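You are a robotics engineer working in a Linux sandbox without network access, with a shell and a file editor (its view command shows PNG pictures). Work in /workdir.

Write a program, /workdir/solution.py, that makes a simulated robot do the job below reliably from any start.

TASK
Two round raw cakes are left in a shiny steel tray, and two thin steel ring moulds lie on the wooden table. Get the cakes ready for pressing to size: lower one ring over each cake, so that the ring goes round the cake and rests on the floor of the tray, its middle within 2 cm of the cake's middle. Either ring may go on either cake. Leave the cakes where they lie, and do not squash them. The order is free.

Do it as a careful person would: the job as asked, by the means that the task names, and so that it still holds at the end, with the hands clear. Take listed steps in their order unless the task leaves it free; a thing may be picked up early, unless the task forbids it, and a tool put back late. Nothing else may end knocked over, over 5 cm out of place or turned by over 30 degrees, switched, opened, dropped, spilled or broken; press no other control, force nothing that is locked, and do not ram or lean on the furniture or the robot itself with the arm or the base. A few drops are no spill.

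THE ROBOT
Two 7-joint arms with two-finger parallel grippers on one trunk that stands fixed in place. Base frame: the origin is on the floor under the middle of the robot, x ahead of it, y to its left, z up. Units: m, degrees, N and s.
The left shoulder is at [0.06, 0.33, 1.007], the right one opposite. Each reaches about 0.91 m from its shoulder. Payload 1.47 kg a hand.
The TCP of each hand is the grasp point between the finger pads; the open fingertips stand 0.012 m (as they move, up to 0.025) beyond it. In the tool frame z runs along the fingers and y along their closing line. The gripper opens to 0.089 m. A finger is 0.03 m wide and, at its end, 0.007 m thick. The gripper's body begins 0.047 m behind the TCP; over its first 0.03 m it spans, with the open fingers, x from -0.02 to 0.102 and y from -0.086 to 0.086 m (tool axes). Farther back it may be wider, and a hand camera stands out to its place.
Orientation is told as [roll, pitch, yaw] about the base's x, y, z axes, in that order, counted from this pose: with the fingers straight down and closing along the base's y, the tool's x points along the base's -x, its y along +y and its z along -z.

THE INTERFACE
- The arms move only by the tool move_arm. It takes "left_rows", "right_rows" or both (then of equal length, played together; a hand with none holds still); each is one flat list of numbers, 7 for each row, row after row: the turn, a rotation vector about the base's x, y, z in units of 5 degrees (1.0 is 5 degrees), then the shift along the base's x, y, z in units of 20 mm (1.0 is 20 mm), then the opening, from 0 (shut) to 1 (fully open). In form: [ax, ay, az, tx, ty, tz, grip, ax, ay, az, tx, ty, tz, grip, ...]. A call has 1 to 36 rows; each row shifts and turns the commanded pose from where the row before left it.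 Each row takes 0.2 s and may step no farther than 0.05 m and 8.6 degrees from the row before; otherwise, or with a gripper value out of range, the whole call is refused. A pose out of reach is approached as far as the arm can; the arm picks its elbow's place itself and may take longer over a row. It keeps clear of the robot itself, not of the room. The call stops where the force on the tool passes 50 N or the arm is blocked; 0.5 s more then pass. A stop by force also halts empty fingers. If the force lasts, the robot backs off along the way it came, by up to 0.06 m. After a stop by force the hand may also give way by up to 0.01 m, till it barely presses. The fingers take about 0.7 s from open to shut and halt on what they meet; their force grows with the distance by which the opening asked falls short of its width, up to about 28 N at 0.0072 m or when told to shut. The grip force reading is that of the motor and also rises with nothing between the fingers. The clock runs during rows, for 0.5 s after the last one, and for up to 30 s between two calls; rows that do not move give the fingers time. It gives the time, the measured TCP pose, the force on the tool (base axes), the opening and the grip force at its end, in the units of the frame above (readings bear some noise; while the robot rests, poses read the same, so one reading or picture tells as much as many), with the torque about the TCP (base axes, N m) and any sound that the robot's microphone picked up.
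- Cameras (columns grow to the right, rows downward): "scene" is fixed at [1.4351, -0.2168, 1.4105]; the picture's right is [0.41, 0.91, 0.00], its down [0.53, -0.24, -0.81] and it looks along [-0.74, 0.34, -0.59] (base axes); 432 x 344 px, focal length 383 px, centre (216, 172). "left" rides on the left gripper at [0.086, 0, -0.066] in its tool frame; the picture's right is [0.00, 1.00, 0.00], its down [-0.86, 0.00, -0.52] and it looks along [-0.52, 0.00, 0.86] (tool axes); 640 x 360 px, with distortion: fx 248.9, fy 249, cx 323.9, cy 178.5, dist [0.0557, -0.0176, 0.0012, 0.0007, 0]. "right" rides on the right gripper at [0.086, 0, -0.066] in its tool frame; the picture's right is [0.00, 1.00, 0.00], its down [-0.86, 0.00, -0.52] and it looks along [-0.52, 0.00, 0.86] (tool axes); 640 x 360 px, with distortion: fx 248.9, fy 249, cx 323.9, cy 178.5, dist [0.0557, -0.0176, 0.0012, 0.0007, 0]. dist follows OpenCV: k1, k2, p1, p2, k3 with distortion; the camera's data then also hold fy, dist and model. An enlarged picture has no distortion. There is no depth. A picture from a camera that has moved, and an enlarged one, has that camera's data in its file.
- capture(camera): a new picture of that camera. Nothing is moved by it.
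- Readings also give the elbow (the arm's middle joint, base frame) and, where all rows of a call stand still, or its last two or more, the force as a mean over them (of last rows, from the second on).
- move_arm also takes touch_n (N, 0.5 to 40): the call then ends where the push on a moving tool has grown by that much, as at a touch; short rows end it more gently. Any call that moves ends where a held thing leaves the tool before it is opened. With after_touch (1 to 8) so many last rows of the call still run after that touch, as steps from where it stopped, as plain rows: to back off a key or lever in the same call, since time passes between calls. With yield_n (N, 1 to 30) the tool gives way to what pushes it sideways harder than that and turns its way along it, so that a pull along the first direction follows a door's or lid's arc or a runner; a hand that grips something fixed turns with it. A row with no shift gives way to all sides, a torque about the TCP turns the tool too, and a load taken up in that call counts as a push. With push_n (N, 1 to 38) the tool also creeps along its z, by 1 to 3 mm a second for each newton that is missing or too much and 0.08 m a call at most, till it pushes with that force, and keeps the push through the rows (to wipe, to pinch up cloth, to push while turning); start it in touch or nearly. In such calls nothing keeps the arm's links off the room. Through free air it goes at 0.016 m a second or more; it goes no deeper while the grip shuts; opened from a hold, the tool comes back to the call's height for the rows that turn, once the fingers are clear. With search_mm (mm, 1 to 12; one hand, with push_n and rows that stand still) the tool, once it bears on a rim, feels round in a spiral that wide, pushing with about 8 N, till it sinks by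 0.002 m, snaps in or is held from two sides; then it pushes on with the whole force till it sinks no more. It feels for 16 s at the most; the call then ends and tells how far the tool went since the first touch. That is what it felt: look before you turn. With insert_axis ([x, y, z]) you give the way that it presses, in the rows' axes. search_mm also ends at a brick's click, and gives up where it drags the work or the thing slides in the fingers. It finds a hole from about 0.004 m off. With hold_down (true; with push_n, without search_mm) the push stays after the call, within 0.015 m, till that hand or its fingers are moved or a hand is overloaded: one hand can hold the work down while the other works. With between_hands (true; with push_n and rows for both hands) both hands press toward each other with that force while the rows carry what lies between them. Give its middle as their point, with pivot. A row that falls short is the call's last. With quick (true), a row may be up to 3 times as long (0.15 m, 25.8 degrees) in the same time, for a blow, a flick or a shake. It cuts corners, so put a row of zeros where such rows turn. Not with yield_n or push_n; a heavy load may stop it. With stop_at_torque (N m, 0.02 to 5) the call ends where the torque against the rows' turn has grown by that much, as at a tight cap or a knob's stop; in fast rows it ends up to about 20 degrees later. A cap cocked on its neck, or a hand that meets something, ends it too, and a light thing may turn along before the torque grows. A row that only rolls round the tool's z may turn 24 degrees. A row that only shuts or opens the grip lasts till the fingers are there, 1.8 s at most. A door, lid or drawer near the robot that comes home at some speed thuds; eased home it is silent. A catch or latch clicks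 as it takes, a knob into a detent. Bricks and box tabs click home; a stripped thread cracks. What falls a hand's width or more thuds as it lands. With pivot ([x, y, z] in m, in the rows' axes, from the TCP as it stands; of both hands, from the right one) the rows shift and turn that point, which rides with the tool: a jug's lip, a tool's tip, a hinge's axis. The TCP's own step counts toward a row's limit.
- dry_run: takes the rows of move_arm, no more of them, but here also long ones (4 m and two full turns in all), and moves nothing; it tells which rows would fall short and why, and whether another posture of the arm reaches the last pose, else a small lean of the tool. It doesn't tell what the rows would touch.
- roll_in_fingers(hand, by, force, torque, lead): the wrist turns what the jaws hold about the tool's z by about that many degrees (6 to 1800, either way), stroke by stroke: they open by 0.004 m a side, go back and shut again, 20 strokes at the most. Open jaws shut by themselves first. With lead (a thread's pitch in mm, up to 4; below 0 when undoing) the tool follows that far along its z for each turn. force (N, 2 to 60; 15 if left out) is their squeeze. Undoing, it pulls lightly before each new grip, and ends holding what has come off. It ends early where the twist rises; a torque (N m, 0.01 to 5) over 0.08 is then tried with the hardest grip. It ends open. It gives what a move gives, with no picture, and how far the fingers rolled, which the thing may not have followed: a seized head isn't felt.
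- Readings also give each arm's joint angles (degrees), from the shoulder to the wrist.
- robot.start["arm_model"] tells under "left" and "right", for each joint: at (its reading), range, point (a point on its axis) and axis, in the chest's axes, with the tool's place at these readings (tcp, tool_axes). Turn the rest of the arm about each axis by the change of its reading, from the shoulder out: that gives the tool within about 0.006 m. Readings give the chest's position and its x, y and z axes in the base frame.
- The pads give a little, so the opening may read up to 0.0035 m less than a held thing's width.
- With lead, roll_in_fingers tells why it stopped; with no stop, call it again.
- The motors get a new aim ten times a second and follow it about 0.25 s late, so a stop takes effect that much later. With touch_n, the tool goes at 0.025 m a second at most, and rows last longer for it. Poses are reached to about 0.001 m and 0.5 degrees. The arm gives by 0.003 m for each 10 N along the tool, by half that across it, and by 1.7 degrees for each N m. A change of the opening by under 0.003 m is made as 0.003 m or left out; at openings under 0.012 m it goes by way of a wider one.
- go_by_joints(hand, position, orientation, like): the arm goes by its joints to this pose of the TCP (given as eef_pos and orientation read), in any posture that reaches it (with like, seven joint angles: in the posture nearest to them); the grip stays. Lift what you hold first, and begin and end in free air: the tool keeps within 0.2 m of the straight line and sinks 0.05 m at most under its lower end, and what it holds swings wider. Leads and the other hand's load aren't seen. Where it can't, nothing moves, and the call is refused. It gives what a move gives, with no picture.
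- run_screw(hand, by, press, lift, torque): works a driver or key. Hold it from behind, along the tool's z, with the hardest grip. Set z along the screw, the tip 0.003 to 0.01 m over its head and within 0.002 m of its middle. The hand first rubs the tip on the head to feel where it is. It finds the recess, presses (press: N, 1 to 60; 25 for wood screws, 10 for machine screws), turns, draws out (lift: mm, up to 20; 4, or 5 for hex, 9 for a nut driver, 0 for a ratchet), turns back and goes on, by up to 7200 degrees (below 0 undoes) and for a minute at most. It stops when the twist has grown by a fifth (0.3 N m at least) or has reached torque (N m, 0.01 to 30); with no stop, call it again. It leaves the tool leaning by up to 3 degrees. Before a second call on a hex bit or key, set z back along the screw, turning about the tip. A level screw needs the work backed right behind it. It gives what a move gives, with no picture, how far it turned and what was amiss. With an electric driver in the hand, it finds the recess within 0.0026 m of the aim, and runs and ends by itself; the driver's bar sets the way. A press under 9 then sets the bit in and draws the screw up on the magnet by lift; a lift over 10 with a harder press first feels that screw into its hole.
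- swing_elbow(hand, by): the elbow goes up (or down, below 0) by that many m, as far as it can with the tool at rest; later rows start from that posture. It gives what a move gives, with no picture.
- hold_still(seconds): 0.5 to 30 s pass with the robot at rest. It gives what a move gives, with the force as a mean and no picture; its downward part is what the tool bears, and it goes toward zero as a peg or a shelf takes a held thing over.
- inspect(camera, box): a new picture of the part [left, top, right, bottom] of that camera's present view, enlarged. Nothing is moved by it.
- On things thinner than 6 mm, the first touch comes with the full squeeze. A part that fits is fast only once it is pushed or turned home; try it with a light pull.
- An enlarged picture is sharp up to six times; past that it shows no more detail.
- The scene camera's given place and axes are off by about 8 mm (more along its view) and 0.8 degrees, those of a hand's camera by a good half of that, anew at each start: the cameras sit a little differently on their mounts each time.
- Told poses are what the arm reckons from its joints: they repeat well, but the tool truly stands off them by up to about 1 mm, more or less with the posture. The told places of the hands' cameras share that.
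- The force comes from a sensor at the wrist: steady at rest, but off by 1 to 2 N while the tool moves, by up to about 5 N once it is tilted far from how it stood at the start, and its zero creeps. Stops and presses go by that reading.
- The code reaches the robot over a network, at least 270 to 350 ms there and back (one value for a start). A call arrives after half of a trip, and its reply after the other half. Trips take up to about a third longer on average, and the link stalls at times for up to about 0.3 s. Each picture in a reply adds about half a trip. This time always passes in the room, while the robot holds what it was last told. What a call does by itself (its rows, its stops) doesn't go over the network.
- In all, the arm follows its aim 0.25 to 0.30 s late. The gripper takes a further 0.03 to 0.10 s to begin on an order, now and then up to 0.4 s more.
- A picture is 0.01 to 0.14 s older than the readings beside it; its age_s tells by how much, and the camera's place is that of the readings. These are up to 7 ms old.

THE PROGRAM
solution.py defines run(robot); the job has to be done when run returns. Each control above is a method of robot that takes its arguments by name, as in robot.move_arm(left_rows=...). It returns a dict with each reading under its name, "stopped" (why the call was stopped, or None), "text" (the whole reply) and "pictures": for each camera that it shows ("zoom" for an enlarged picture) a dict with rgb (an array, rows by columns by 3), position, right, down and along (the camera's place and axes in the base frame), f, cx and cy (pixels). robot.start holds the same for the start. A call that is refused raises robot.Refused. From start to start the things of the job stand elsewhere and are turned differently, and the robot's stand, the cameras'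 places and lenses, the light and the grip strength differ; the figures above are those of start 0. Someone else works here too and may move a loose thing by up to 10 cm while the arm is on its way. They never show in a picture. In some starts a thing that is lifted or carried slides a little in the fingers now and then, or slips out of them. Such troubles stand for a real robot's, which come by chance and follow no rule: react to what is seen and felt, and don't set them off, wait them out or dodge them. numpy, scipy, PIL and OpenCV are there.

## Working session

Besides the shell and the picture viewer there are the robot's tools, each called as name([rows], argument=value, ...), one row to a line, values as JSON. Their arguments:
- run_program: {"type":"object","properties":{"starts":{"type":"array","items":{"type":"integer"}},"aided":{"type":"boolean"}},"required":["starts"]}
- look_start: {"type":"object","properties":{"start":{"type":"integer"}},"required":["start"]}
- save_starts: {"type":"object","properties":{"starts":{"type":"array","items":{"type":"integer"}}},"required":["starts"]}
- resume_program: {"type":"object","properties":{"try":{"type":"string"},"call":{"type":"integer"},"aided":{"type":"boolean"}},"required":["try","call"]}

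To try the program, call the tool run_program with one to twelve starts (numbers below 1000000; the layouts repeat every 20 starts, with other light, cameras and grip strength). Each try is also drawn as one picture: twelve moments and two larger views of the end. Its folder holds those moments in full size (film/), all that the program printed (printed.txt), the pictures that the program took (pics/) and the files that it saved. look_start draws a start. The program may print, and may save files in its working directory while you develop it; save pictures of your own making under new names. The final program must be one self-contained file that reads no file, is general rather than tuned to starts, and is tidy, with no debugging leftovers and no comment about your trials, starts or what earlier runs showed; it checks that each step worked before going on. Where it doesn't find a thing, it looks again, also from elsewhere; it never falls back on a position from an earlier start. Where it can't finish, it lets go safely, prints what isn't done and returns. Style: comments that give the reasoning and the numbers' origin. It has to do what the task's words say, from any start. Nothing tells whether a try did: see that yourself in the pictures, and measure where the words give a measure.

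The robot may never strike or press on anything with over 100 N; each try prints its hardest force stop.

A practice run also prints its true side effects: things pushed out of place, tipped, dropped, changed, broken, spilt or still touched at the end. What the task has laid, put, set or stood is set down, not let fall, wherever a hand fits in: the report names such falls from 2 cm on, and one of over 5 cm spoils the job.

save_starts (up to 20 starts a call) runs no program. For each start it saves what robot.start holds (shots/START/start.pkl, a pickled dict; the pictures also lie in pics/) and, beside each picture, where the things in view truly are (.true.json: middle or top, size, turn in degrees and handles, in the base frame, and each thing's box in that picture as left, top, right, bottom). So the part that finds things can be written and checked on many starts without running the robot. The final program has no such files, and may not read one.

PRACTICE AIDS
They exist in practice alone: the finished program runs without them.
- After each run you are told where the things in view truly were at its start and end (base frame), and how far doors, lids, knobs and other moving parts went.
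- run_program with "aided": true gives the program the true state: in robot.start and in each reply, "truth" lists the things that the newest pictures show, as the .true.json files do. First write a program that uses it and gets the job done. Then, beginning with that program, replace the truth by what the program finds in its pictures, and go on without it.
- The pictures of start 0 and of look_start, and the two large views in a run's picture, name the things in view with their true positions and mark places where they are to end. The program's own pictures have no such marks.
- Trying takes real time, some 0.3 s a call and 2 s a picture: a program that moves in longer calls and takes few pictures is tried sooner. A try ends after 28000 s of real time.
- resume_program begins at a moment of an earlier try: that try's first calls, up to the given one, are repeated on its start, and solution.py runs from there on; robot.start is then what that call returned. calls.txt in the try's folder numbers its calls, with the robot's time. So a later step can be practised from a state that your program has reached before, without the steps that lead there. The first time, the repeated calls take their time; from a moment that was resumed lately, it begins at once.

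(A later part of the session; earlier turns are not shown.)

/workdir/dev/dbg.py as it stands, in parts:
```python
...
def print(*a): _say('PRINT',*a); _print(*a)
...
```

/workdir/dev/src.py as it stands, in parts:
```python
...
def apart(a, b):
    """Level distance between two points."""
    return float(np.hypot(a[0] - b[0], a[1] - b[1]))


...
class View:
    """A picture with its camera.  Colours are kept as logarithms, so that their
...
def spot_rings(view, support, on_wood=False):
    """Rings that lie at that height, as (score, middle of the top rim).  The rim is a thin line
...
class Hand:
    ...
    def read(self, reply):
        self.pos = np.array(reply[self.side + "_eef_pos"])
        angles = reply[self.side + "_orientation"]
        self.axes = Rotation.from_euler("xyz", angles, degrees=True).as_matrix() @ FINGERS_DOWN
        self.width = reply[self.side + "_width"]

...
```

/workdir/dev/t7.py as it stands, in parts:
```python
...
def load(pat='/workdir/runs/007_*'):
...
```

run_program(starts=[100,101,102,103,104,105,106,107,108,109])

```text
start 100: the program ran to its end; ended at 177 s after 90 calls; force stops 0; side effects: none; picture: runs/022_start100/film.png
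truly, at the start (base frame, m): ring mould middle [0.501, -0.021, 0.767], turned 77.0 degrees; tray bottom top [0.841, 0.217, 0.763], turned -44.0 degrees; ring mould middle [0.594, -0.123, 0.767], turned -51.0 degrees; raw cake middle [0.671, 0.159, 0.777]; raw cake middle [0.771, 0.059, 0.775]; dough lump middle [0.772, -0.195, 0.771]
truly, at the end (base frame, m): ring mould middle [0.673, 0.158, 0.77], turned 72.0 degrees; tray bottom top [0.841, 0.217, 0.763], turned -44.0 degrees; ring mould middle [0.772, 0.061, 0.77], turned -43.0 degrees; raw cake middle [0.671, 0.159, 0.777]; raw cake middle [0.771, 0.059, 0.775]; steel tray middle [0.841, 0.217, 0.783], turned -44.0 degrees; dough lump middle [0.772, -0.195, 0.771]
Setback: the ring slipped out of the fingers.
Both rings lie round their cakes, 1 and 0 mm off the middle.

start 101: the program ran to its end; ended at 148 s after 72 calls; force stops 0; side effects: none; picture: runs/022_start101/film.png
truly, at the start (base frame, m): ring mould middle [0.466, -0.033, 0.767], turned 107.0 degrees; tray bottom top [0.876, 0.111, 0.763], turned -44.0 degrees; ring mould middle [0.597, -0.179, 0.767], turned -98.0 degrees; raw cake middle [0.707, 0.053, 0.777]; raw cake middle [0.806, -0.047, 0.775]; dough lump middle [0.808, -0.301, 0.771]
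truly, at the end (base frame, m): ring mould middle [0.707, 0.053, 0.77], turned 101.0 degrees; tray bottom top [0.876, 0.111, 0.763], turned -44.0 degrees; ring mould middle [0.807, -0.044, 0.77], turned -85.0 degrees; raw cake middle [0.707, 0.053, 0.777]; raw cake middle [0.806, -0.047, 0.775]; steel tray middle [0.876, 0.111, 0.783], turned -44.0 degrees; dough lump middle [0.808, -0.301, 0.771]
Both rings lie round their cakes, 0 and 1 mm off the middle.

start 102: the program ran to its end; ended at 146 s after 72 calls; force stops 0; side effects: none; picture: runs/022_start102/film.png
truly, at the start (base frame, m): ring mould middle [0.525, -0.102, 0.767], turned 162.0 degrees; tray bottom top [0.841, 0.147, 0.763], turned -44.0 degrees; ring mould middle [0.64, -0.157, 0.767], turned -60.0 degrees; raw cake middle [0.671, 0.088, 0.777]; raw cake middle [0.771, -0.011, 0.775]; dough lump middle [0.772, -0.265, 0.771]
truly, at the end (base frame, m): ring mould middle [0.67, 0.089, 0.77], turned 166.0 degrees; tray bottom top [0.841, 0.147, 0.763], turned -44.0 degrees; ring mould middle [0.772, -0.008, 0.77], turned -80.0 degrees; raw cake middle [0.671, 0.088, 0.777]; raw cake middle [0.771, -0.011, 0.775]; steel tray middle [0.841, 0.147, 0.783], turned -44.0 degrees; dough lump middle [0.772, -0.265, 0.771]
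Both rings lie round their cakes, 2 and 2 mm off the middle.

start 103: the program ran to its end; ended at 141 s after 72 calls; force stops 0; side effects: none; picture: runs/022_start103/film.png
truly, at the start (base frame, m): ring mould middle [0.401, -0.012, 0.767], turned -145.0 degrees; tray bottom top [0.805, 0.111, 0.763], turned -44.0 degrees; ring mould middle [0.473, -0.116, 0.767], turned -156.0 degrees; raw cake middle [0.636, 0.053, 0.777]; raw cake middle [0.736, -0.047, 0.775]; dough lump middle [0.737, -0.301, 0.771]; steel tray middle [0.805, 0.111, 0.783], turned -44.0 degrees
truly, at the end (base frame, m): ring mould middle [0.636, 0.052, 0.77], turned -150.0 degrees; tray bottom top [0.805, 0.111, 0.763], turned -44.0 degrees; ring mould middle [0.737, -0.045, 0.77], turned -161.0 degrees; raw cake middle [0.636, 0.053, 0.777]; raw cake middle [0.736, -0.047, 0.775]; steel tray middle [0.805, 0.111, 0.783], turned -44.0 degrees; dough lump middle [0.737, -0.301, 0.771]
Both rings lie round their cakes, 1 and 1 mm off the middle.

start 104: the program ran to its end; ended at 146 s after 72 calls; force stops 0; side effects: none; picture: runs/022_start104/film.png
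truly, at the start (base frame, m): ring mould middle [0.491, -0.087, 0.767], turned -110.0 degrees; tray bottom top [0.841, 0.147, 0.763], turned -44.0 degrees; ring mould middle [0.607, -0.199, 0.767], turned 44.0 degrees; raw cake middle [0.671, 0.088, 0.777]; raw cake middle [0.771, -0.011, 0.775]
truly, at the end (base frame, m): ring mould middle [0.67, 0.088, 0.77], turned -111.0 degrees; tray bottom top [0.841, 0.147, 0.763], turned -44.0 degrees; ring mould middle [0.773, -0.009, 0.77], turned 58.0 degrees; raw cake middle [0.671, 0.088, 0.777]; raw cake middle [0.771, -0.011, 0.775]; steel tray middle [0.841, 0.147, 0.783], turned -44.0 degrees; dough lump middle [0.772, -0.265, 0.771]
Both rings lie round their cakes, 1 and 2 mm off the middle.

start 105: the program ran to its end; ended at 145 s after 70 calls; force stops 0; side effects: none; picture: runs/022_start105/film.png
truly, at the start (base frame, m): ring mould middle [0.417, -0.084, 0.767], turned 27.0 degrees; tray bottom top [0.841, 0.076, 0.763], turned -44.0 degrees; ring mould middle [0.564, -0.195, 0.767], turned 26.0 degrees; raw cake middle [0.671, 0.018, 0.777]; raw cake middle [0.771, -0.082, 0.775]; dough lump middle [0.772, -0.336, 0.771]; steel tray middle [0.841, 0.076, 0.783], turned -44.0 degrees
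truly, at the end (base frame, m): ring mould middle [0.672, 0.018, 0.77], turned 22.0 degrees; tray bottom top [0.841, 0.076, 0.763], turned -44.0 degrees; ring mould middle [0.772, -0.08, 0.77], turned 39.0 degrees; raw cake middle [0.671, 0.018, 0.777]; raw cake middle [0.771, -0.082, 0.775]; steel tray middle [0.841, 0.076, 0.783], turned -44.0 degrees; dough lump middle [0.772, -0.336, 0.771]
Both rings lie round their cakes, 1 and 1 mm off the middle.

start 106: the program ran to its end; ended at 143 s after 70 calls; force stops 0; side effects: none; picture: runs/022_start106/film.png
truly, at the start (base frame, m): ring mould middle [0.479, -0.01, 0.767], turned 25.0 degrees; tray bottom top [0.841, 0.147, 0.763], turned -44.0 degrees; ring mould middle [0.608, -0.144, 0.767], turned -47.0 degrees; raw cake middle [0.671, 0.088, 0.777]; raw cake middle [0.771, -0.011, 0.775]
truly, at the end (base frame, m): ring mould middle [0.672, 0.089, 0.77], turned 18.0 degrees; tray bottom top [0.841, 0.147, 0.763], turned -44.0 degrees; ring mould middle [0.772, -0.009, 0.77], turned -58.0 degrees; raw cake middle [0.671, 0.088, 0.777]; raw cake middle [0.771, -0.011, 0.775]; steel tray middle [0.841, 0.147, 0.783], turned -44.0 degrees; dough lump middle [0.772, -0.265, 0.771]
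Both rings lie round their cakes, 1 and 1 mm off the middle.

start 107: the program ran to its end; ended at 146 s after 70 calls; force stops 0; side effects: none; picture: runs/022_start107/film.png
truly, at the start (base frame, m): ring mould middle [0.348, 0.016, 0.767], turned 109.0 degrees; tray bottom top [0.77, 0.147, 0.763], turned -44.0 degrees; ring mould middle [0.52, -0.116, 0.767], turned 60.0 degrees; raw cake middle [0.601, 0.088, 0.777]; raw cake middle [0.7, -0.011, 0.775]; dough lump middle [0.702, -0.265, 0.771]; steel tray middle [0.77, 0.147, 0.783], turned -44.0 degrees; baking pan middle [0.541, 0.565, 0.711], turned -43.0 degrees
truly, at the end (base frame, m): ring mould middle [0.601, 0.088, 0.77], turned 97.0 degrees; tray bottom top [0.77, 0.147, 0.763], turned -44.0 degrees; ring mould middle [0.701, -0.009, 0.77], turned 46.0 degrees; raw cake middle [0.601, 0.088, 0.777]; raw cake middle [0.7, -0.011, 0.775]; steel tray middle [0.77, 0.147, 0.783], turned -44.0 degrees; dough lump middle [0.702, -0.265, 0.771]
Both rings lie round their cakes, 1 and 1 mm off the middle.

start 108: the program ran to its end; ended at 171 s after 84 calls; force stops 0; side effects: none; picture: runs/022_start108/film.png
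truly, at the start (base frame, m): ring mould middle [0.535, -0.035, 0.767], turned 134.0 degrees; tray bottom top [0.841, 0.217, 0.763], turned -44.0 degrees; ring mould middle [0.638, -0.129, 0.767], turned -18.0 degrees; raw cake middle [0.671, 0.159, 0.777]; raw cake middle [0.771, 0.059, 0.775]; dough lump middle [0.772, -0.195, 0.771]
truly, at the end (base frame, m): ring mould middle [0.669, 0.159, 0.77], turned 132.0 degrees; tray bottom top [0.841, 0.217, 0.763], turned -44.0 degrees; ring mould middle [0.771, 0.061, 0.77], turned -34.0 degrees; raw cake middle [0.671, 0.159, 0.777]; raw cake middle [0.771, 0.059, 0.775]; steel tray middle [0.841, 0.217, 0.783], turned -44.0 degrees; dough lump middle [0.772, -0.195, 0.771]
Setback: the ring is no longer where it lay.
Both rings lie round their cakes, 0 and 3 mm off the middle.

start 109: the program ran to its end; ended at 191 s after 93 calls; force stops 0; side effects: none; picture: runs/022_start109/film.png
truly, at the start (base frame, m): ring mould middle [0.489, -0.053, 0.767], turned 134.0 degrees; tray bottom top [0.841, 0.147, 0.763], turned -44.0 degrees; ring mould middle [0.605, -0.125, 0.767], turned 40.0 degrees; raw cake middle [0.671, 0.088, 0.777]; raw cake middle [0.771, -0.011, 0.775]
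truly, at the end (base frame, m): ring mould middle [0.669, 0.088, 0.77], turned 129.0 degrees; tray bottom top [0.841, 0.147, 0.763], turned -44.0 degrees; ring mould middle [0.772, -0.01, 0.77], turned 28.0 degrees; raw cake middle [0.671, 0.088, 0.777]; raw cake middle [0.771, -0.011, 0.775]; steel tray middle [0.841, 0.147, 0.783], turned -44.0 degrees; dough lump middle [0.772, -0.265, 0.771]
Setback: the ring has shifted in the fingers.
Both rings lie round their cakes, 2 and 0 mm off the middle.
```

View /workdir/runs/022_start100/film.png

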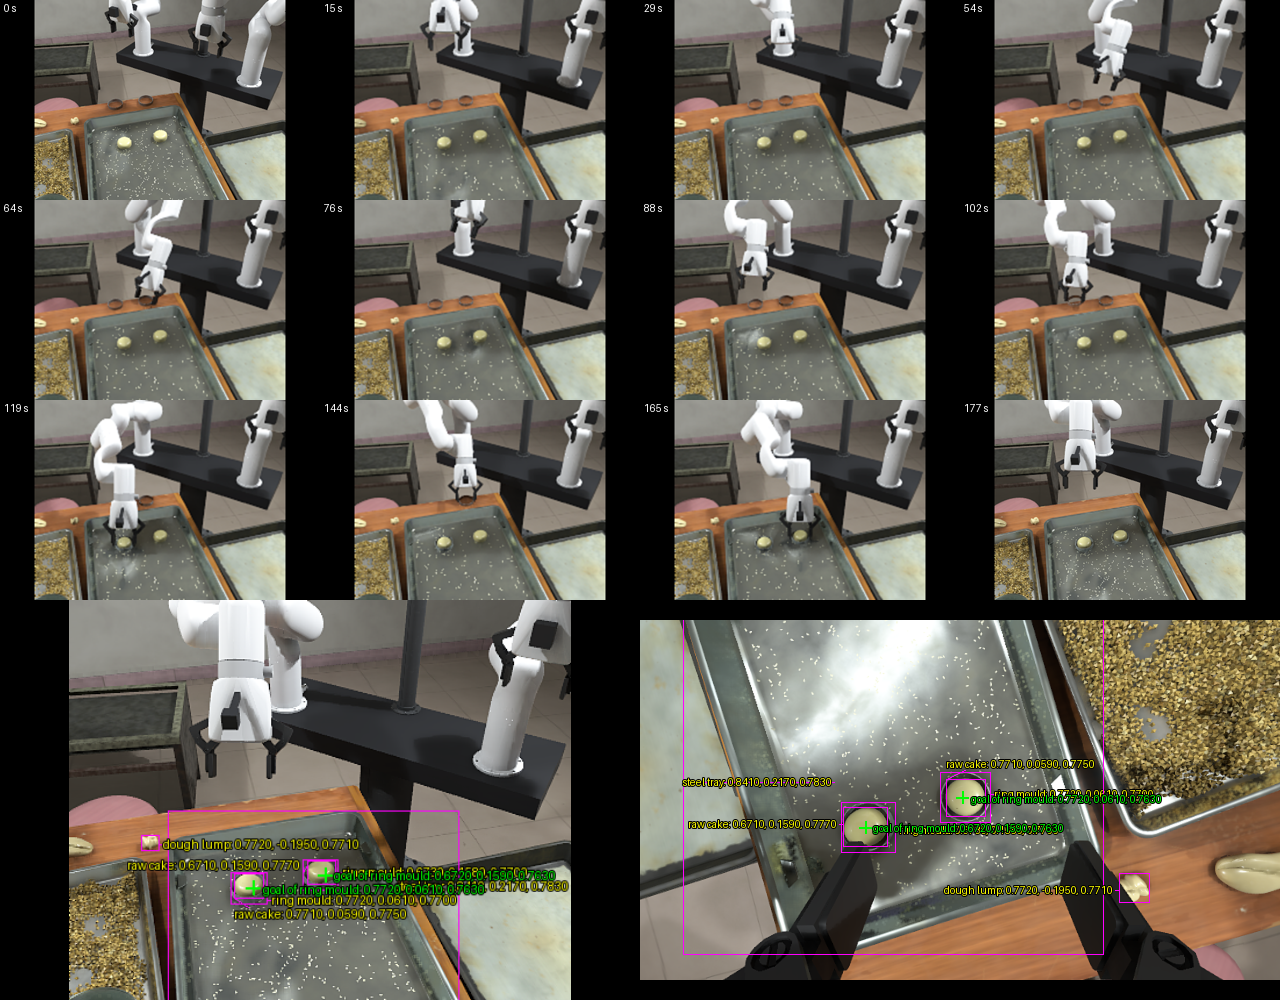

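```bash
cd /workdir && md5sum solution.py dev/src.py; ls runs/022_start100; cat runs/022_start100/printed.txt
```

```text
c04dc5f8e17e0893339cd03144e43021  solution.py
c04dc5f8e17e0893339cd03144e43021  dev/src.py
calls.txt
film
film.png
pics
printed.txt
solution.py
Setback: the ring slipped out of the fingers.
Both rings lie round their cakes, 1 and 0 mm off the middle.
```

run_program(starts=[110,111,112,113,114,115,116,117,118,119])

```text
start 110: the program ran to its end; ended at 162 s after 82 calls; force stops 0; side effects: none; picture: runs/023_start110/film.png
truly, at the start (base frame, m): ring mould middle [0.467, -0.03, 0.767], turned 130.0 degrees; tray bottom top [0.841, 0.147, 0.763], turned -44.0 degrees; ring mould middle [0.603, -0.165, 0.767], turned 169.0 degrees; raw cake middle [0.671, 0.088, 0.777]; raw cake middle [0.771, -0.011, 0.775]
truly, at the end (base frame, m): ring mould middle [0.671, 0.088, 0.77], turned 132.0 degrees; tray bottom top [0.841, 0.147, 0.763], turned -44.0 degrees; ring mould middle [0.773, -0.008, 0.77], turned 157.0 degrees; raw cake middle [0.671, 0.088, 0.777]; raw cake middle [0.771, -0.011, 0.775]; steel tray middle [0.841, 0.147, 0.783], turned -44.0 degrees; dough lump middle [0.772, -0.265, 0.771]
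Setback: the ring is no longer where it lay.
Both rings lie round their cakes, 2 and 1 mm off the middle.

start 111: the program ran to its end; ended at 141 s after 70 calls; force stops 0; side effects: none; picture: runs/023_start111/film.png
truly, at the start (base frame, m): ring mould middle [0.395, -0.065, 0.767], turned -18.0 degrees; tray bottom top [0.805, 0.111, 0.763], turned -44.0 degrees; ring mould middle [0.546, -0.161, 0.767], turned 170.0 degrees; raw cake middle [0.636, 0.053, 0.777]; raw cake middle [0.736, -0.047, 0.775]; dough lump middle [0.737, -0.301, 0.771]; steel tray middle [0.805, 0.111, 0.783], turned -44.0 degrees
truly, at the end (base frame, m): ring mould middle [0.638, 0.053, 0.77], turned -67.0 degrees; tray bottom top [0.805, 0.111, 0.763], turned -44.0 degrees; ring mould middle [0.736, -0.045, 0.77], turned 166.0 degrees; raw cake middle [0.636, 0.053, 0.777]; raw cake middle [0.736, -0.047, 0.775]; steel tray middle [0.805, 0.111, 0.783], turned -44.0 degrees; dough lump middle [0.737, -0.301, 0.771]
Both rings lie round their cakes, 1 and 0 mm off the middle.

start 112: the program ran to its end; ended at 149 s after 70 calls; force stops 0; side effects: none; picture: runs/023_start112/film.png
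truly, at the start (base frame, m): ring mould middle [0.471, -0.032, 0.767], turned -27.0 degrees; tray bottom top [0.841, 0.147, 0.763], turned -44.0 degrees; ring mould middle [0.572, -0.163, 0.767], turned -145.0 degrees; raw cake middle [0.671, 0.088, 0.777]; raw cake middle [0.771, -0.011, 0.775]
truly, at the end (base frame, m): ring mould middle [0.669, 0.088, 0.77], turned -33.0 degrees; tray bottom top [0.841, 0.147, 0.763], turned -44.0 degrees; ring mould middle [0.772, -0.01, 0.77], turned -133.0 degrees; raw cake middle [0.671, 0.088, 0.777]; raw cake middle [0.771, -0.011, 0.775]; steel tray middle [0.841, 0.147, 0.783], turned -44.0 degrees; dough lump middle [0.772, -0.265, 0.771]
Both rings lie round their cakes, 0 and 3 mm off the middle.

start 113: the program ran to its end; ended at 151 s after 72 calls; force stops 0; side effects: none; picture: runs/023_start113/film.png
truly, at the start (base frame, m): ring mould middle [0.46, -0.06, 0.767], turned -170.0 degrees; tray bottom top [0.841, 0.147, 0.763], turned -44.0 degrees; ring mould middle [0.617, -0.146, 0.767], turned -52.0 degrees; raw cake middle [0.671, 0.088, 0.777]; raw cake middle [0.771, -0.011, 0.775]; steel tray middle [0.841, 0.147, 0.783], turned -44.0 degrees
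truly, at the end (base frame, m): ring mould middle [0.67, 0.089, 0.77], turned -173.0 degrees; tray bottom top [0.841, 0.147, 0.763], turned -44.0 degrees; ring mould middle [0.772, -0.011, 0.77], turned -56.0 degrees; raw cake middle [0.671, 0.088, 0.777]; raw cake middle [0.771, -0.011, 0.775]; steel tray middle [0.841, 0.147, 0.783], turned -44.0 degrees; dough lump middle [0.772, -0.265, 0.771]
Both rings lie round their cakes, 1 and 1 mm off the middle.

start 114: the program ran to its end; ended at 147 s after 72 calls; force stops 0; side effects: none; picture: runs/023_start114/film.png
truly, at the start (base frame, m): ring mould middle [0.467, 0.059, 0.767], turned 72.0 degrees; tray bottom top [0.841, 0.217, 0.763], turned -44.0 degrees; ring mould middle [0.571, -0.103, 0.767], turned 153.0 degrees; raw cake middle [0.671, 0.159, 0.777]; raw cake middle [0.771, 0.059, 0.775]; dough lump middle [0.772, -0.195, 0.771]
truly, at the end (base frame, m): ring mould middle [0.67, 0.159, 0.77], turned 56.0 degrees; tray bottom top [0.841, 0.217, 0.763], turned -44.0 degrees; ring mould middle [0.773, 0.06, 0.77], turned 157.0 degrees; raw cake middle [0.671, 0.159, 0.777]; raw cake middle [0.771, 0.059, 0.775]; steel tray middle [0.841, 0.217, 0.783], turned -44.0 degrees; dough lump middle [0.772, -0.195, 0.771]
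Both rings lie round their cakes, 1 and 2 mm off the middle.

start 115: the program ran to its end; ended at 142 s after 70 calls; force stops 0; side effects: none; picture: runs/023_start115/film.png
truly, at the start (base frame, m): ring mould middle [0.379, 0.023, 0.767], turned -135.0 degrees; tray bottom top [0.805, 0.182, 0.763], turned -44.0 degrees; ring mould middle [0.521, -0.11, 0.767], turned -97.0 degrees; raw cake middle [0.636, 0.123, 0.777]; raw cake middle [0.736, 0.024, 0.775]; dough lump middle [0.737, -0.23, 0.771]
truly, at the end (base frame, m): ring mould middle [0.635, 0.124, 0.77], turned -153.0 degrees; tray bottom top [0.805, 0.182, 0.763], turned -44.0 degrees; ring mould middle [0.736, 0.026, 0.77], turned -99.0 degrees; raw cake middle [0.636, 0.123, 0.777]; raw cake middle [0.736, 0.024, 0.775]; steel tray middle [0.805, 0.182, 0.783], turned -44.0 degrees; dough lump middle [0.737, -0.23, 0.771]
Both rings lie round their cakes, 1 and 1 mm off the middle.

start 116: the program ran to its end; ended at 147 s after 70 calls; force stops 0; side effects: none; picture: runs/023_start116/film.png
truly, at the start (base frame, m): ring mould middle [0.457, -0.048, 0.767], turned -65.0 degrees; tray bottom top [0.841, 0.147, 0.763], turned -44.0 degrees; ring mould middle [0.628, -0.178, 0.767], turned -115.0 degrees; raw cake middle [0.671, 0.088, 0.777]; raw cake middle [0.771, -0.011, 0.775]; dough lump middle [0.772, -0.265, 0.771]
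truly, at the end (base frame, m): ring mould middle [0.672, 0.089, 0.77], turned -70.0 degrees; tray bottom top [0.841, 0.147, 0.763], turned -44.0 degrees; ring mould middle [0.772, -0.01, 0.77], turned -110.0 degrees; raw cake middle [0.671, 0.088, 0.777]; raw cake middle [0.771, -0.011, 0.775]; steel tray middle [0.841, 0.147, 0.783], turned -44.0 degrees; dough lump middle [0.772, -0.265, 0.771]
Both rings lie round their cakes, 1 and 0 mm off the middle.

start 117: the program ran to its end; ended at 167 s after 80 calls; force stops 0; side effects: none; picture: runs/023_start117/film.png
truly, at the start (base frame, m): ring mould middle [0.403, -0.001, 0.767], turned 78.0 degrees; tray bottom top [0.805, 0.111, 0.763], turned -44.0 degrees; ring mould middle [0.502, -0.16, 0.767], turned -113.0 degrees; raw cake middle [0.636, 0.053, 0.777]; raw cake middle [0.736, -0.047, 0.775]; dough lump middle [0.737, -0.301, 0.771]; steel tray middle [0.805, 0.111, 0.783], turned -44.0 degrees
truly, at the end (base frame, m): ring mould middle [0.637, 0.053, 0.77], turned -100.0 degrees; tray bottom top [0.805, 0.111, 0.763], turned -44.0 degrees; ring mould middle [0.736, -0.045, 0.77], turned 53.0 degrees; raw cake middle [0.636, 0.053, 0.777]; raw cake middle [0.736, -0.047, 0.775]; steel tray middle [0.805, 0.111, 0.783], turned -44.0 degrees; dough lump middle [0.737, -0.301, 0.771]
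Setback: the ring is no longer where it lay.
Both rings lie round their cakes, 0 and 0 mm off the middle.

start 118: the program ran to its end; ended at 224 s after 120 calls; force stops 0; side effects: none; picture: runs/023_start118/film.png
truly, at the start (base frame, m): ring mould middle [0.503, -0.042, 0.767], turned 88.0 degrees; tray bottom top [0.841, 0.147, 0.763], turned -44.0 degrees; ring mould middle [0.594, -0.127, 0.767], turned 115.0 degrees; raw cake middle [0.671, 0.088, 0.777]; raw cake middle [0.771, -0.011, 0.775]
truly, at the end (base frame, m): ring mould middle [0.67, 0.088, 0.77], turned 69.0 degrees; tray bottom top [0.841, 0.147, 0.763], turned -44.0 degrees; ring mould middle [0.772, -0.01, 0.77], turned 80.0 degrees; raw cake middle [0.671, 0.088, 0.777]; raw cake middle [0.771, -0.011, 0.775]; steel tray middle [0.841, 0.147, 0.783], turned -44.0 degrees; dough lump middle [0.772, -0.265, 0.771]
Setback: the ring is no longer where it lay.
Setback: the ring slipped out of the fingers.
Setback: the ring slipped out of the fingers.
Both rings lie round their cakes, 2 and 0 mm off the middle.

start 119: the program ran to its end; ended at 161 s after 82 calls; force stops 0; side effects: none; picture: runs/023_start119/film.png
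truly, at the start (base frame, m): ring mould middle [0.42, -0.018, 0.767], turned 59.0 degrees; tray bottom top [0.805, 0.111, 0.763], turned -44.0 degrees; ring mould middle [0.52, -0.124, 0.767], turned 169.0 degrees; raw cake middle [0.636, 0.053, 0.777]; raw cake middle [0.736, -0.047, 0.775]; dough lump middle [0.737, -0.301, 0.771]
truly, at the end (base frame, m): ring mould middle [0.636, 0.054, 0.77], turned 19.0 degrees; tray bottom top [0.805, 0.111, 0.763], turned -44.0 degrees; ring mould middle [0.737, -0.044, 0.77], turned 147.0 degrees; raw cake middle [0.636, 0.053, 0.777]; raw cake middle [0.736, -0.047, 0.775]; steel tray middle [0.805, 0.111, 0.783], turned -44.0 degrees; dough lump middle [0.737, -0.301, 0.771]
Setback: the ring is no longer where it lay.
Both rings lie round their cakes, 1 and 1 mm off the middle.
```

run_program(starts=[5020,12341,77702,30463,91824,456785,8206,640127,23948,310569,987650,55511])

```text
start 5020: the program ran to its end; ended at 169 s after 82 calls; force stops 0; side effects: none; picture: runs/024_start5020/film.png
truly, at the start (base frame, m): ring mould middle [0.501, -0.021, 0.767], turned 77.0 degrees; tray bottom top [0.841, 0.217, 0.763], turned -44.0 degrees; ring mould middle [0.594, -0.123, 0.767], turned -51.0 degrees; raw cake middle [0.671, 0.159, 0.777]; raw cake middle [0.771, 0.059, 0.775]; steel tray middle [0.841, 0.217, 0.783], turned -44.0 degrees; dough lump middle [0.772, -0.195, 0.771]
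truly, at the end (base frame, m): ring mould middle [0.67, 0.16, 0.77], turned 64.0 degrees; tray bottom top [0.841, 0.217, 0.763], turned -44.0 degrees; ring mould middle [0.772, 0.061, 0.77], turned -43.0 degrees; raw cake middle [0.671, 0.159, 0.777]; raw cake middle [0.771, 0.059, 0.775]; steel tray middle [0.841, 0.217, 0.783], turned -44.0 degrees; dough lump middle [0.772, -0.195, 0.771]
Setback: the ring is no longer where it lay.
Both rings lie round their cakes, 2 and 1 mm off the middle.

start 12341: the program ran to its end; ended at 177 s after 87 calls; force stops 0; side effects: none; picture: runs/024_start12341/film.png
truly, at the start (base frame, m): ring mould middle [0.466, -0.033, 0.767], turned 107.0 degrees; tray bottom top [0.876, 0.111, 0.763], turned -44.0 degrees; ring mould middle [0.597, -0.179, 0.767], turned -98.0 degrees; raw cake middle [0.707, 0.053, 0.777]; raw cake middle [0.806, -0.047, 0.775]; dough lump middle [0.808, -0.301, 0.771]
truly, at the end (base frame, m): ring mould middle [0.706, 0.054, 0.77], turned 112.0 degrees; tray bottom top [0.876, 0.111, 0.763], turned -44.0 degrees; ring mould middle [0.808, -0.045, 0.77], turned -85.0 degrees; raw cake middle [0.707, 0.053, 0.777]; raw cake middle [0.806, -0.047, 0.775]; steel tray middle [0.876, 0.111, 0.783], turned -44.0 degrees; dough lump middle [0.808, -0.301, 0.771]
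Setback: the ring is no longer where it lay.
Setback: the ring has been moved.
Both rings lie round their cakes, 1 and 1 mm off the middle.

start 77702: the program ran to its end; ended at 147 s after 72 calls; force stops 0; side effects: none; picture: runs/024_start77702/film.png
truly, at the start (base frame, m): ring mould middle [0.525, -0.102, 0.767], turned 162.0 degrees; tray bottom top [0.841, 0.147, 0.763], turned -44.0 degrees; ring mould middle [0.64, -0.157, 0.767], turned -60.0 degrees; raw cake middle [0.671, 0.088, 0.777]; raw cake middle [0.771, -0.011, 0.775]
truly, at the end (base frame, m): ring mould middle [0.671, 0.088, 0.77], turned 165.0 degrees; tray bottom top [0.841, 0.147, 0.763], turned -44.0 degrees; ring mould middle [0.772, -0.009, 0.77], turned -76.0 degrees; raw cake middle [0.671, 0.088, 0.777]; raw cake middle [0.771, -0.011, 0.775]; steel tray middle [0.841, 0.147, 0.783], turned -44.0 degrees; dough lump middle [0.772, -0.265, 0.771]
Both rings lie round their cakes, 1 and 1 mm off the middle.

start 30463: the program ran to its end; ended at 171 s after 82 calls; force stops 0; side effects: none; picture: runs/024_start30463/film.png
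truly, at the start (base frame, m): ring mould middle [0.401, -0.012, 0.767], turned -145.0 degrees; tray bottom top [0.805, 0.111, 0.763], turned -44.0 degrees; ring mould middle [0.473, -0.116, 0.767], turned -156.0 degrees; raw cake middle [0.636, 0.053, 0.777]; raw cake middle [0.736, -0.047, 0.775]
truly, at the end (base frame, m): ring mould middle [0.637, 0.052, 0.77], turned -155.0 degrees; tray bottom top [0.805, 0.111, 0.763], turned -44.0 degrees; ring mould middle [0.737, -0.045, 0.77], turned -150.0 degrees; raw cake middle [0.636, 0.053, 0.777]; raw cake middle [0.736, -0.047, 0.775]; steel tray middle [0.805, 0.111, 0.783], turned -44.0 degrees; dough lump middle [0.737, -0.301, 0.771]
Setback: the ring is no longer where it lay.
Both rings lie round their cakes, 1 and 1 mm off the middle.

start 91824: the program ran to its end; ended at 148 s after 72 calls; force stops 0; side effects: none; picture: runs/024_start91824/film.png
truly, at the start (base frame, m): ring mould middle [0.491, -0.087, 0.767], turned -110.0 degrees; tray bottom top [0.841, 0.147, 0.763], turned -44.0 degrees; ring mould middle [0.607, -0.199, 0.767], turned 44.0 degrees; raw cake middle [0.671, 0.088, 0.777]; raw cake middle [0.771, -0.011, 0.775]; dough lump middle [0.772, -0.265, 0.771]
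truly, at the end (base frame, m): ring mould middle [0.67, 0.089, 0.77], turned -109.0 degrees; tray bottom top [0.841, 0.147, 0.763], turned -44.0 degrees; ring mould middle [0.772, -0.009, 0.77], turned 51.0 degrees; raw cake middle [0.671, 0.088, 0.777]; raw cake middle [0.771, -0.011, 0.775]; steel tray middle [0.841, 0.147, 0.783], turned -44.0 degrees; dough lump middle [0.772, -0.265, 0.771]
Both rings lie round their cakes, 2 and 1 mm off the middle.

start 456785: the program ran to its end; ended at 154 s after 72 calls; force stops 0; side effects: none; picture: runs/024_start456785/film.png
truly, at the start (base frame, m): ring mould middle [0.417, -0.084, 0.767], turned 27.0 degrees; tray bottom top [0.841, 0.076, 0.763], turned -44.0 degrees; ring mould middle [0.564, -0.195, 0.767], turned 26.0 degrees; raw cake middle [0.671, 0.018, 0.777]; raw cake middle [0.771, -0.082, 0.775]; dough lump middle [0.772, -0.336, 0.771]
truly, at the end (base frame, m): ring mould middle [0.671, 0.018, 0.77], turned 22.0 degrees; tray bottom top [0.841, 0.076, 0.763], turned -44.0 degrees; ring mould middle [0.773, -0.081, 0.77], turned 35.0 degrees; raw cake middle [0.671, 0.018, 0.777]; raw cake middle [0.771, -0.082, 0.775]; steel tray middle [0.841, 0.076, 0.783], turned -44.0 degrees; dough lump middle [0.772, -0.336, 0.771]
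Both rings lie round their cakes, 1 and 2 mm off the middle.

start 8206: the program ran to its end; ended at 141 s after 70 calls; force stops 0; side effects: none; picture: runs/024_start8206/film.png
truly, at the start (base frame, m): ring mould middle [0.479, -0.01, 0.767], turned 25.0 degrees; tray bottom top [0.841, 0.147, 0.763], turned -44.0 degrees; ring mould middle [0.608, -0.144, 0.767], turned -47.0 degrees; raw cake middle [0.671, 0.088, 0.777]; raw cake middle [0.771, -0.011, 0.775]; dough lump middle [0.772, -0.265, 0.771]
truly, at the end (base frame, m): ring mould middle [0.671, 0.09, 0.77], turned 18.0 degrees; tray bottom top [0.841, 0.147, 0.763], turned -44.0 degrees; ring mould middle [0.772, -0.01, 0.77], turned -51.0 degrees; raw cake middle [0.671, 0.088, 0.777]; raw cake middle [0.771, -0.011, 0.775]; steel tray middle [0.841, 0.147, 0.783], turned -44.0 degrees; dough lump middle [0.772, -0.265, 0.771]
Both rings lie round their cakes, 1 and 1 mm off the middle.

start 640127: the program ran to its end; ended at 194 s after 99 calls; force stops 0; side effects: none; picture: runs/024_start640127/film.png
truly, at the start (base frame, m): ring mould middle [0.348, 0.016, 0.767], turned 109.0 degrees; tray bottom top [0.77, 0.147, 0.763], turned -44.0 degrees; ring mould middle [0.52, -0.116, 0.767], turned 60.0 degrees; raw cake middle [0.601, 0.088, 0.777]; raw cake middle [0.7, -0.011, 0.775]; steel tray middle [0.77, 0.147, 0.783], turned -44.0 degrees; dough lump middle [0.702, -0.265, 0.771]
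truly, at the end (base frame, m): ring mould middle [0.601, 0.089, 0.77], turned 103.0 degrees; tray bottom top [0.77, 0.147, 0.763], turned -44.0 degrees; ring mould middle [0.702, -0.009, 0.77], turned 48.0 degrees; raw cake middle [0.601, 0.088, 0.777]; raw cake middle [0.7, -0.011, 0.775]; steel tray middle [0.77, 0.147, 0.783], turned -44.0 degrees; dough lump middle [0.702, -0.265, 0.771]
Setback: the ring slipped out of the fingers.
Setback: the ring is no longer where it lay.
Both rings lie round their cakes, 1 and 1 mm off the middle.

start 23948: the program ran to its end; ended at 175 s after 87 calls; force stops 0; side effects: none; picture: runs/024_start23948/film.png
truly, at the start (base frame, m): ring mould middle [0.535, -0.035, 0.767], turned 134.0 degrees; tray bottom top [0.841, 0.217, 0.763], turned -44.0 degrees; ring mould middle [0.638, -0.128, 0.767], turned -18.0 degrees; raw cake middle [0.671, 0.159, 0.777]; raw cake middle [0.771, 0.059, 0.775]
truly, at the end (base frame, m): ring mould middle [0.671, 0.159, 0.77], turned 140.0 degrees; tray bottom top [0.841, 0.217, 0.763], turned -44.0 degrees; ring mould middle [0.773, 0.061, 0.77], turned -9.0 degrees; raw cake middle [0.671, 0.159, 0.777]; raw cake middle [0.771, 0.059, 0.775]; steel tray middle [0.841, 0.217, 0.783], turned -44.0 degrees; dough lump middle [0.772, -0.195, 0.771]
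Setback: the ring is no longer where it lay.
Setback: the ring has been moved.
Both rings lie round their cakes, 1 and 1 mm off the middle.

start 310569: the program ran to its end; ended at 173 s after 82 calls; force stops 0; side effects: none; picture: runs/024_start310569/film.png
truly, at the start (base frame, m): ring mould middle [0.489, -0.053, 0.767], turned 134.0 degrees; tray bottom top [0.841, 0.147, 0.763], turned -44.0 degrees; ring mould middle [0.605, -0.125, 0.767], turned 40.0 degrees; raw cake middle [0.671, 0.088, 0.777]; raw cake middle [0.771, -0.011, 0.775]
truly, at the end (base frame, m): ring mould middle [0.67, 0.087, 0.77], turned 139.0 degrees; tray bottom top [0.841, 0.147, 0.763], turned -44.0 degrees; ring mould middle [0.773, -0.01, 0.77], turned 55.0 degrees; raw cake middle [0.671, 0.088, 0.777]; raw cake middle [0.771, -0.011, 0.775]; steel tray middle [0.841, 0.147, 0.783], turned -44.0 degrees; dough lump middle [0.772, -0.265, 0.771]
Setback: the ring is no longer where it lay.
Both rings lie round their cakes, 1 and 2 mm off the middle.

start 987650: the program ran to its end; ended at 143 s after 70 calls; force stops 0; side effects: none; picture: runs/024_start987650/film.png
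truly, at the start (base frame, m): ring mould middle [0.467, -0.03, 0.767], turned 130.0 degrees; tray bottom top [0.841, 0.147, 0.763], turned -44.0 degrees; ring mould middle [0.603, -0.165, 0.767], turned 169.0 degrees; raw cake middle [0.671, 0.088, 0.777]; raw cake middle [0.771, -0.011, 0.775]; steel tray middle [0.841, 0.147, 0.783], turned -44.0 degrees; baking pan middle [0.611, 0.565, 0.711], turned -43.0 degrees; dough lump middle [0.772, -0.265, 0.771]; baking pan middle [0.611, 0.565, 0.682], turned -43.0 degrees
truly, at the end (base frame, m): ring mould middle [0.672, 0.089, 0.77], turned 128.0 degrees; tray bottom top [0.841, 0.147, 0.763], turned -44.0 degrees; ring mould middle [0.771, -0.01, 0.77], turned -180.0 degrees; raw cake middle [0.671, 0.088, 0.777]; raw cake middle [0.771, -0.011, 0.775]; steel tray middle [0.841, 0.147, 0.783], turned -44.0 degrees; dough lump middle [0.772, -0.265, 0.771]
Both rings lie round their cakes, 1 and 0 mm off the middle.

start 55511: the program ran to its end; ended at 159 s after 80 calls; force stops 0; side effects: none; picture: runs/024_start55511/film.png
truly, at the start (base frame, m): ring mould middle [0.395, -0.065, 0.767], turned -18.0 degrees; tray bottom top [0.805, 0.111, 0.763], turned -44.0 degrees; ring mould middle [0.546, -0.161, 0.767], turned 170.0 degrees; raw cake middle [0.636, 0.053, 0.777]; raw cake middle [0.736, -0.047, 0.775]; dough lump middle [0.737, -0.301, 0.771]
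truly, at the end (base frame, m): ring mould middle [0.634, 0.054, 0.77], turned -7.0 degrees; tray bottom top [0.805, 0.111, 0.763], turned -44.0 degrees; ring mould middle [0.736, -0.044, 0.77], turned 170.0 degrees; raw cake middle [0.636, 0.053, 0.777]; raw cake middle [0.736, -0.047, 0.775]; steel tray middle [0.805, 0.111, 0.783], turned -44.0 degrees; dough lump middle [0.737, -0.301, 0.771]
Setback: the ring is no longer where it lay.
Both rings lie round their cakes, 1 and 2 mm off the middle.
```

```bash
cd /workdir && ls runs/024_start55511/pics | head -4; cat > dev/moved.py <<'E'
import sys,glob,json,numpy as np,cv2
sys.path.insert(0,'dev'); import src as S
from multiprocessing import Pool
def one(d):
    P=open(d+'/printed.txt').read()
    if 'no longer' not in P and 'been moved' not in P: return None
    fs=sorted(f for f in glob.glob(d+'/pics/*_right.png'))
    first=None; out=[]
    for f in fs[1:]:
        j=json.load(open(f[:-4]+'.json')); j['rgb']=cv2.imread(f)[:,:,::-1]
        v=S.View(j,np.zeros(3))
        if v.axes[2,2]>-0.9 or v.eye[2]<0.95: continue
        r=[p for s,p in S.spot_rings(v,0.76,on_wood=True)]
        for p in r:
            if all(S.apart(p,q)>0.02 for _,q in out): out.append((f.split('/')[-1][:3],p))
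    return d[5:]+' '+' '.join('%s:(%.3f,%.3f)'%(k,p[0],p[1]) for k,p in out)
with Pool(4) as p:
    for l in p.map(one,sys.argv[1:]):
        if l: print(l)
E
python dev/moved.py runs/022_* runs/023_* runs/024_*
```

```text
000_left.json
000_left.png
000_right.json
000_right.png
022_start108 006:(0.641,-0.131) 006:(0.539,-0.038) 042:(0.656,-0.063)
023_start110 006:(0.601,-0.164) 006:(0.466,-0.031) 042:(0.560,-0.091)
023_start117 006:(0.403,0.000) 006:(0.502,-0.157) 042:(0.473,-0.049)
023_start118 006:(0.593,-0.128) 006:(0.503,-0.042) 042:(0.556,-0.044)
023_start119 006:(0.527,-0.123) 006:(0.426,-0.017) 042:(0.612,-0.171)
024_start12341 006:(0.469,-0.031) 006:(0.598,-0.178) 072:(0.507,0.003)
024_start23948 006:(0.633,-0.125) 006:(0.533,-0.033) 072:(0.604,-0.084)
024_start30463 006:(0.476,-0.120) 006:(0.403,-0.017) 043:(0.531,-0.151)
024_start310569 006:(0.486,-0.048) 006:(0.600,-0.120) 032:(0.617,-0.188)
024_start5020 006:(0.510,-0.025) 006:(0.605,-0.128) 042:(0.587,-0.017)
024_start55511 006:(0.542,-0.156) 006:(0.392,-0.062) 042:(0.480,-0.099)
024_start640127 006:(0.519,-0.119) 006:(0.345,0.011) 066:(0.400,-0.011)
```

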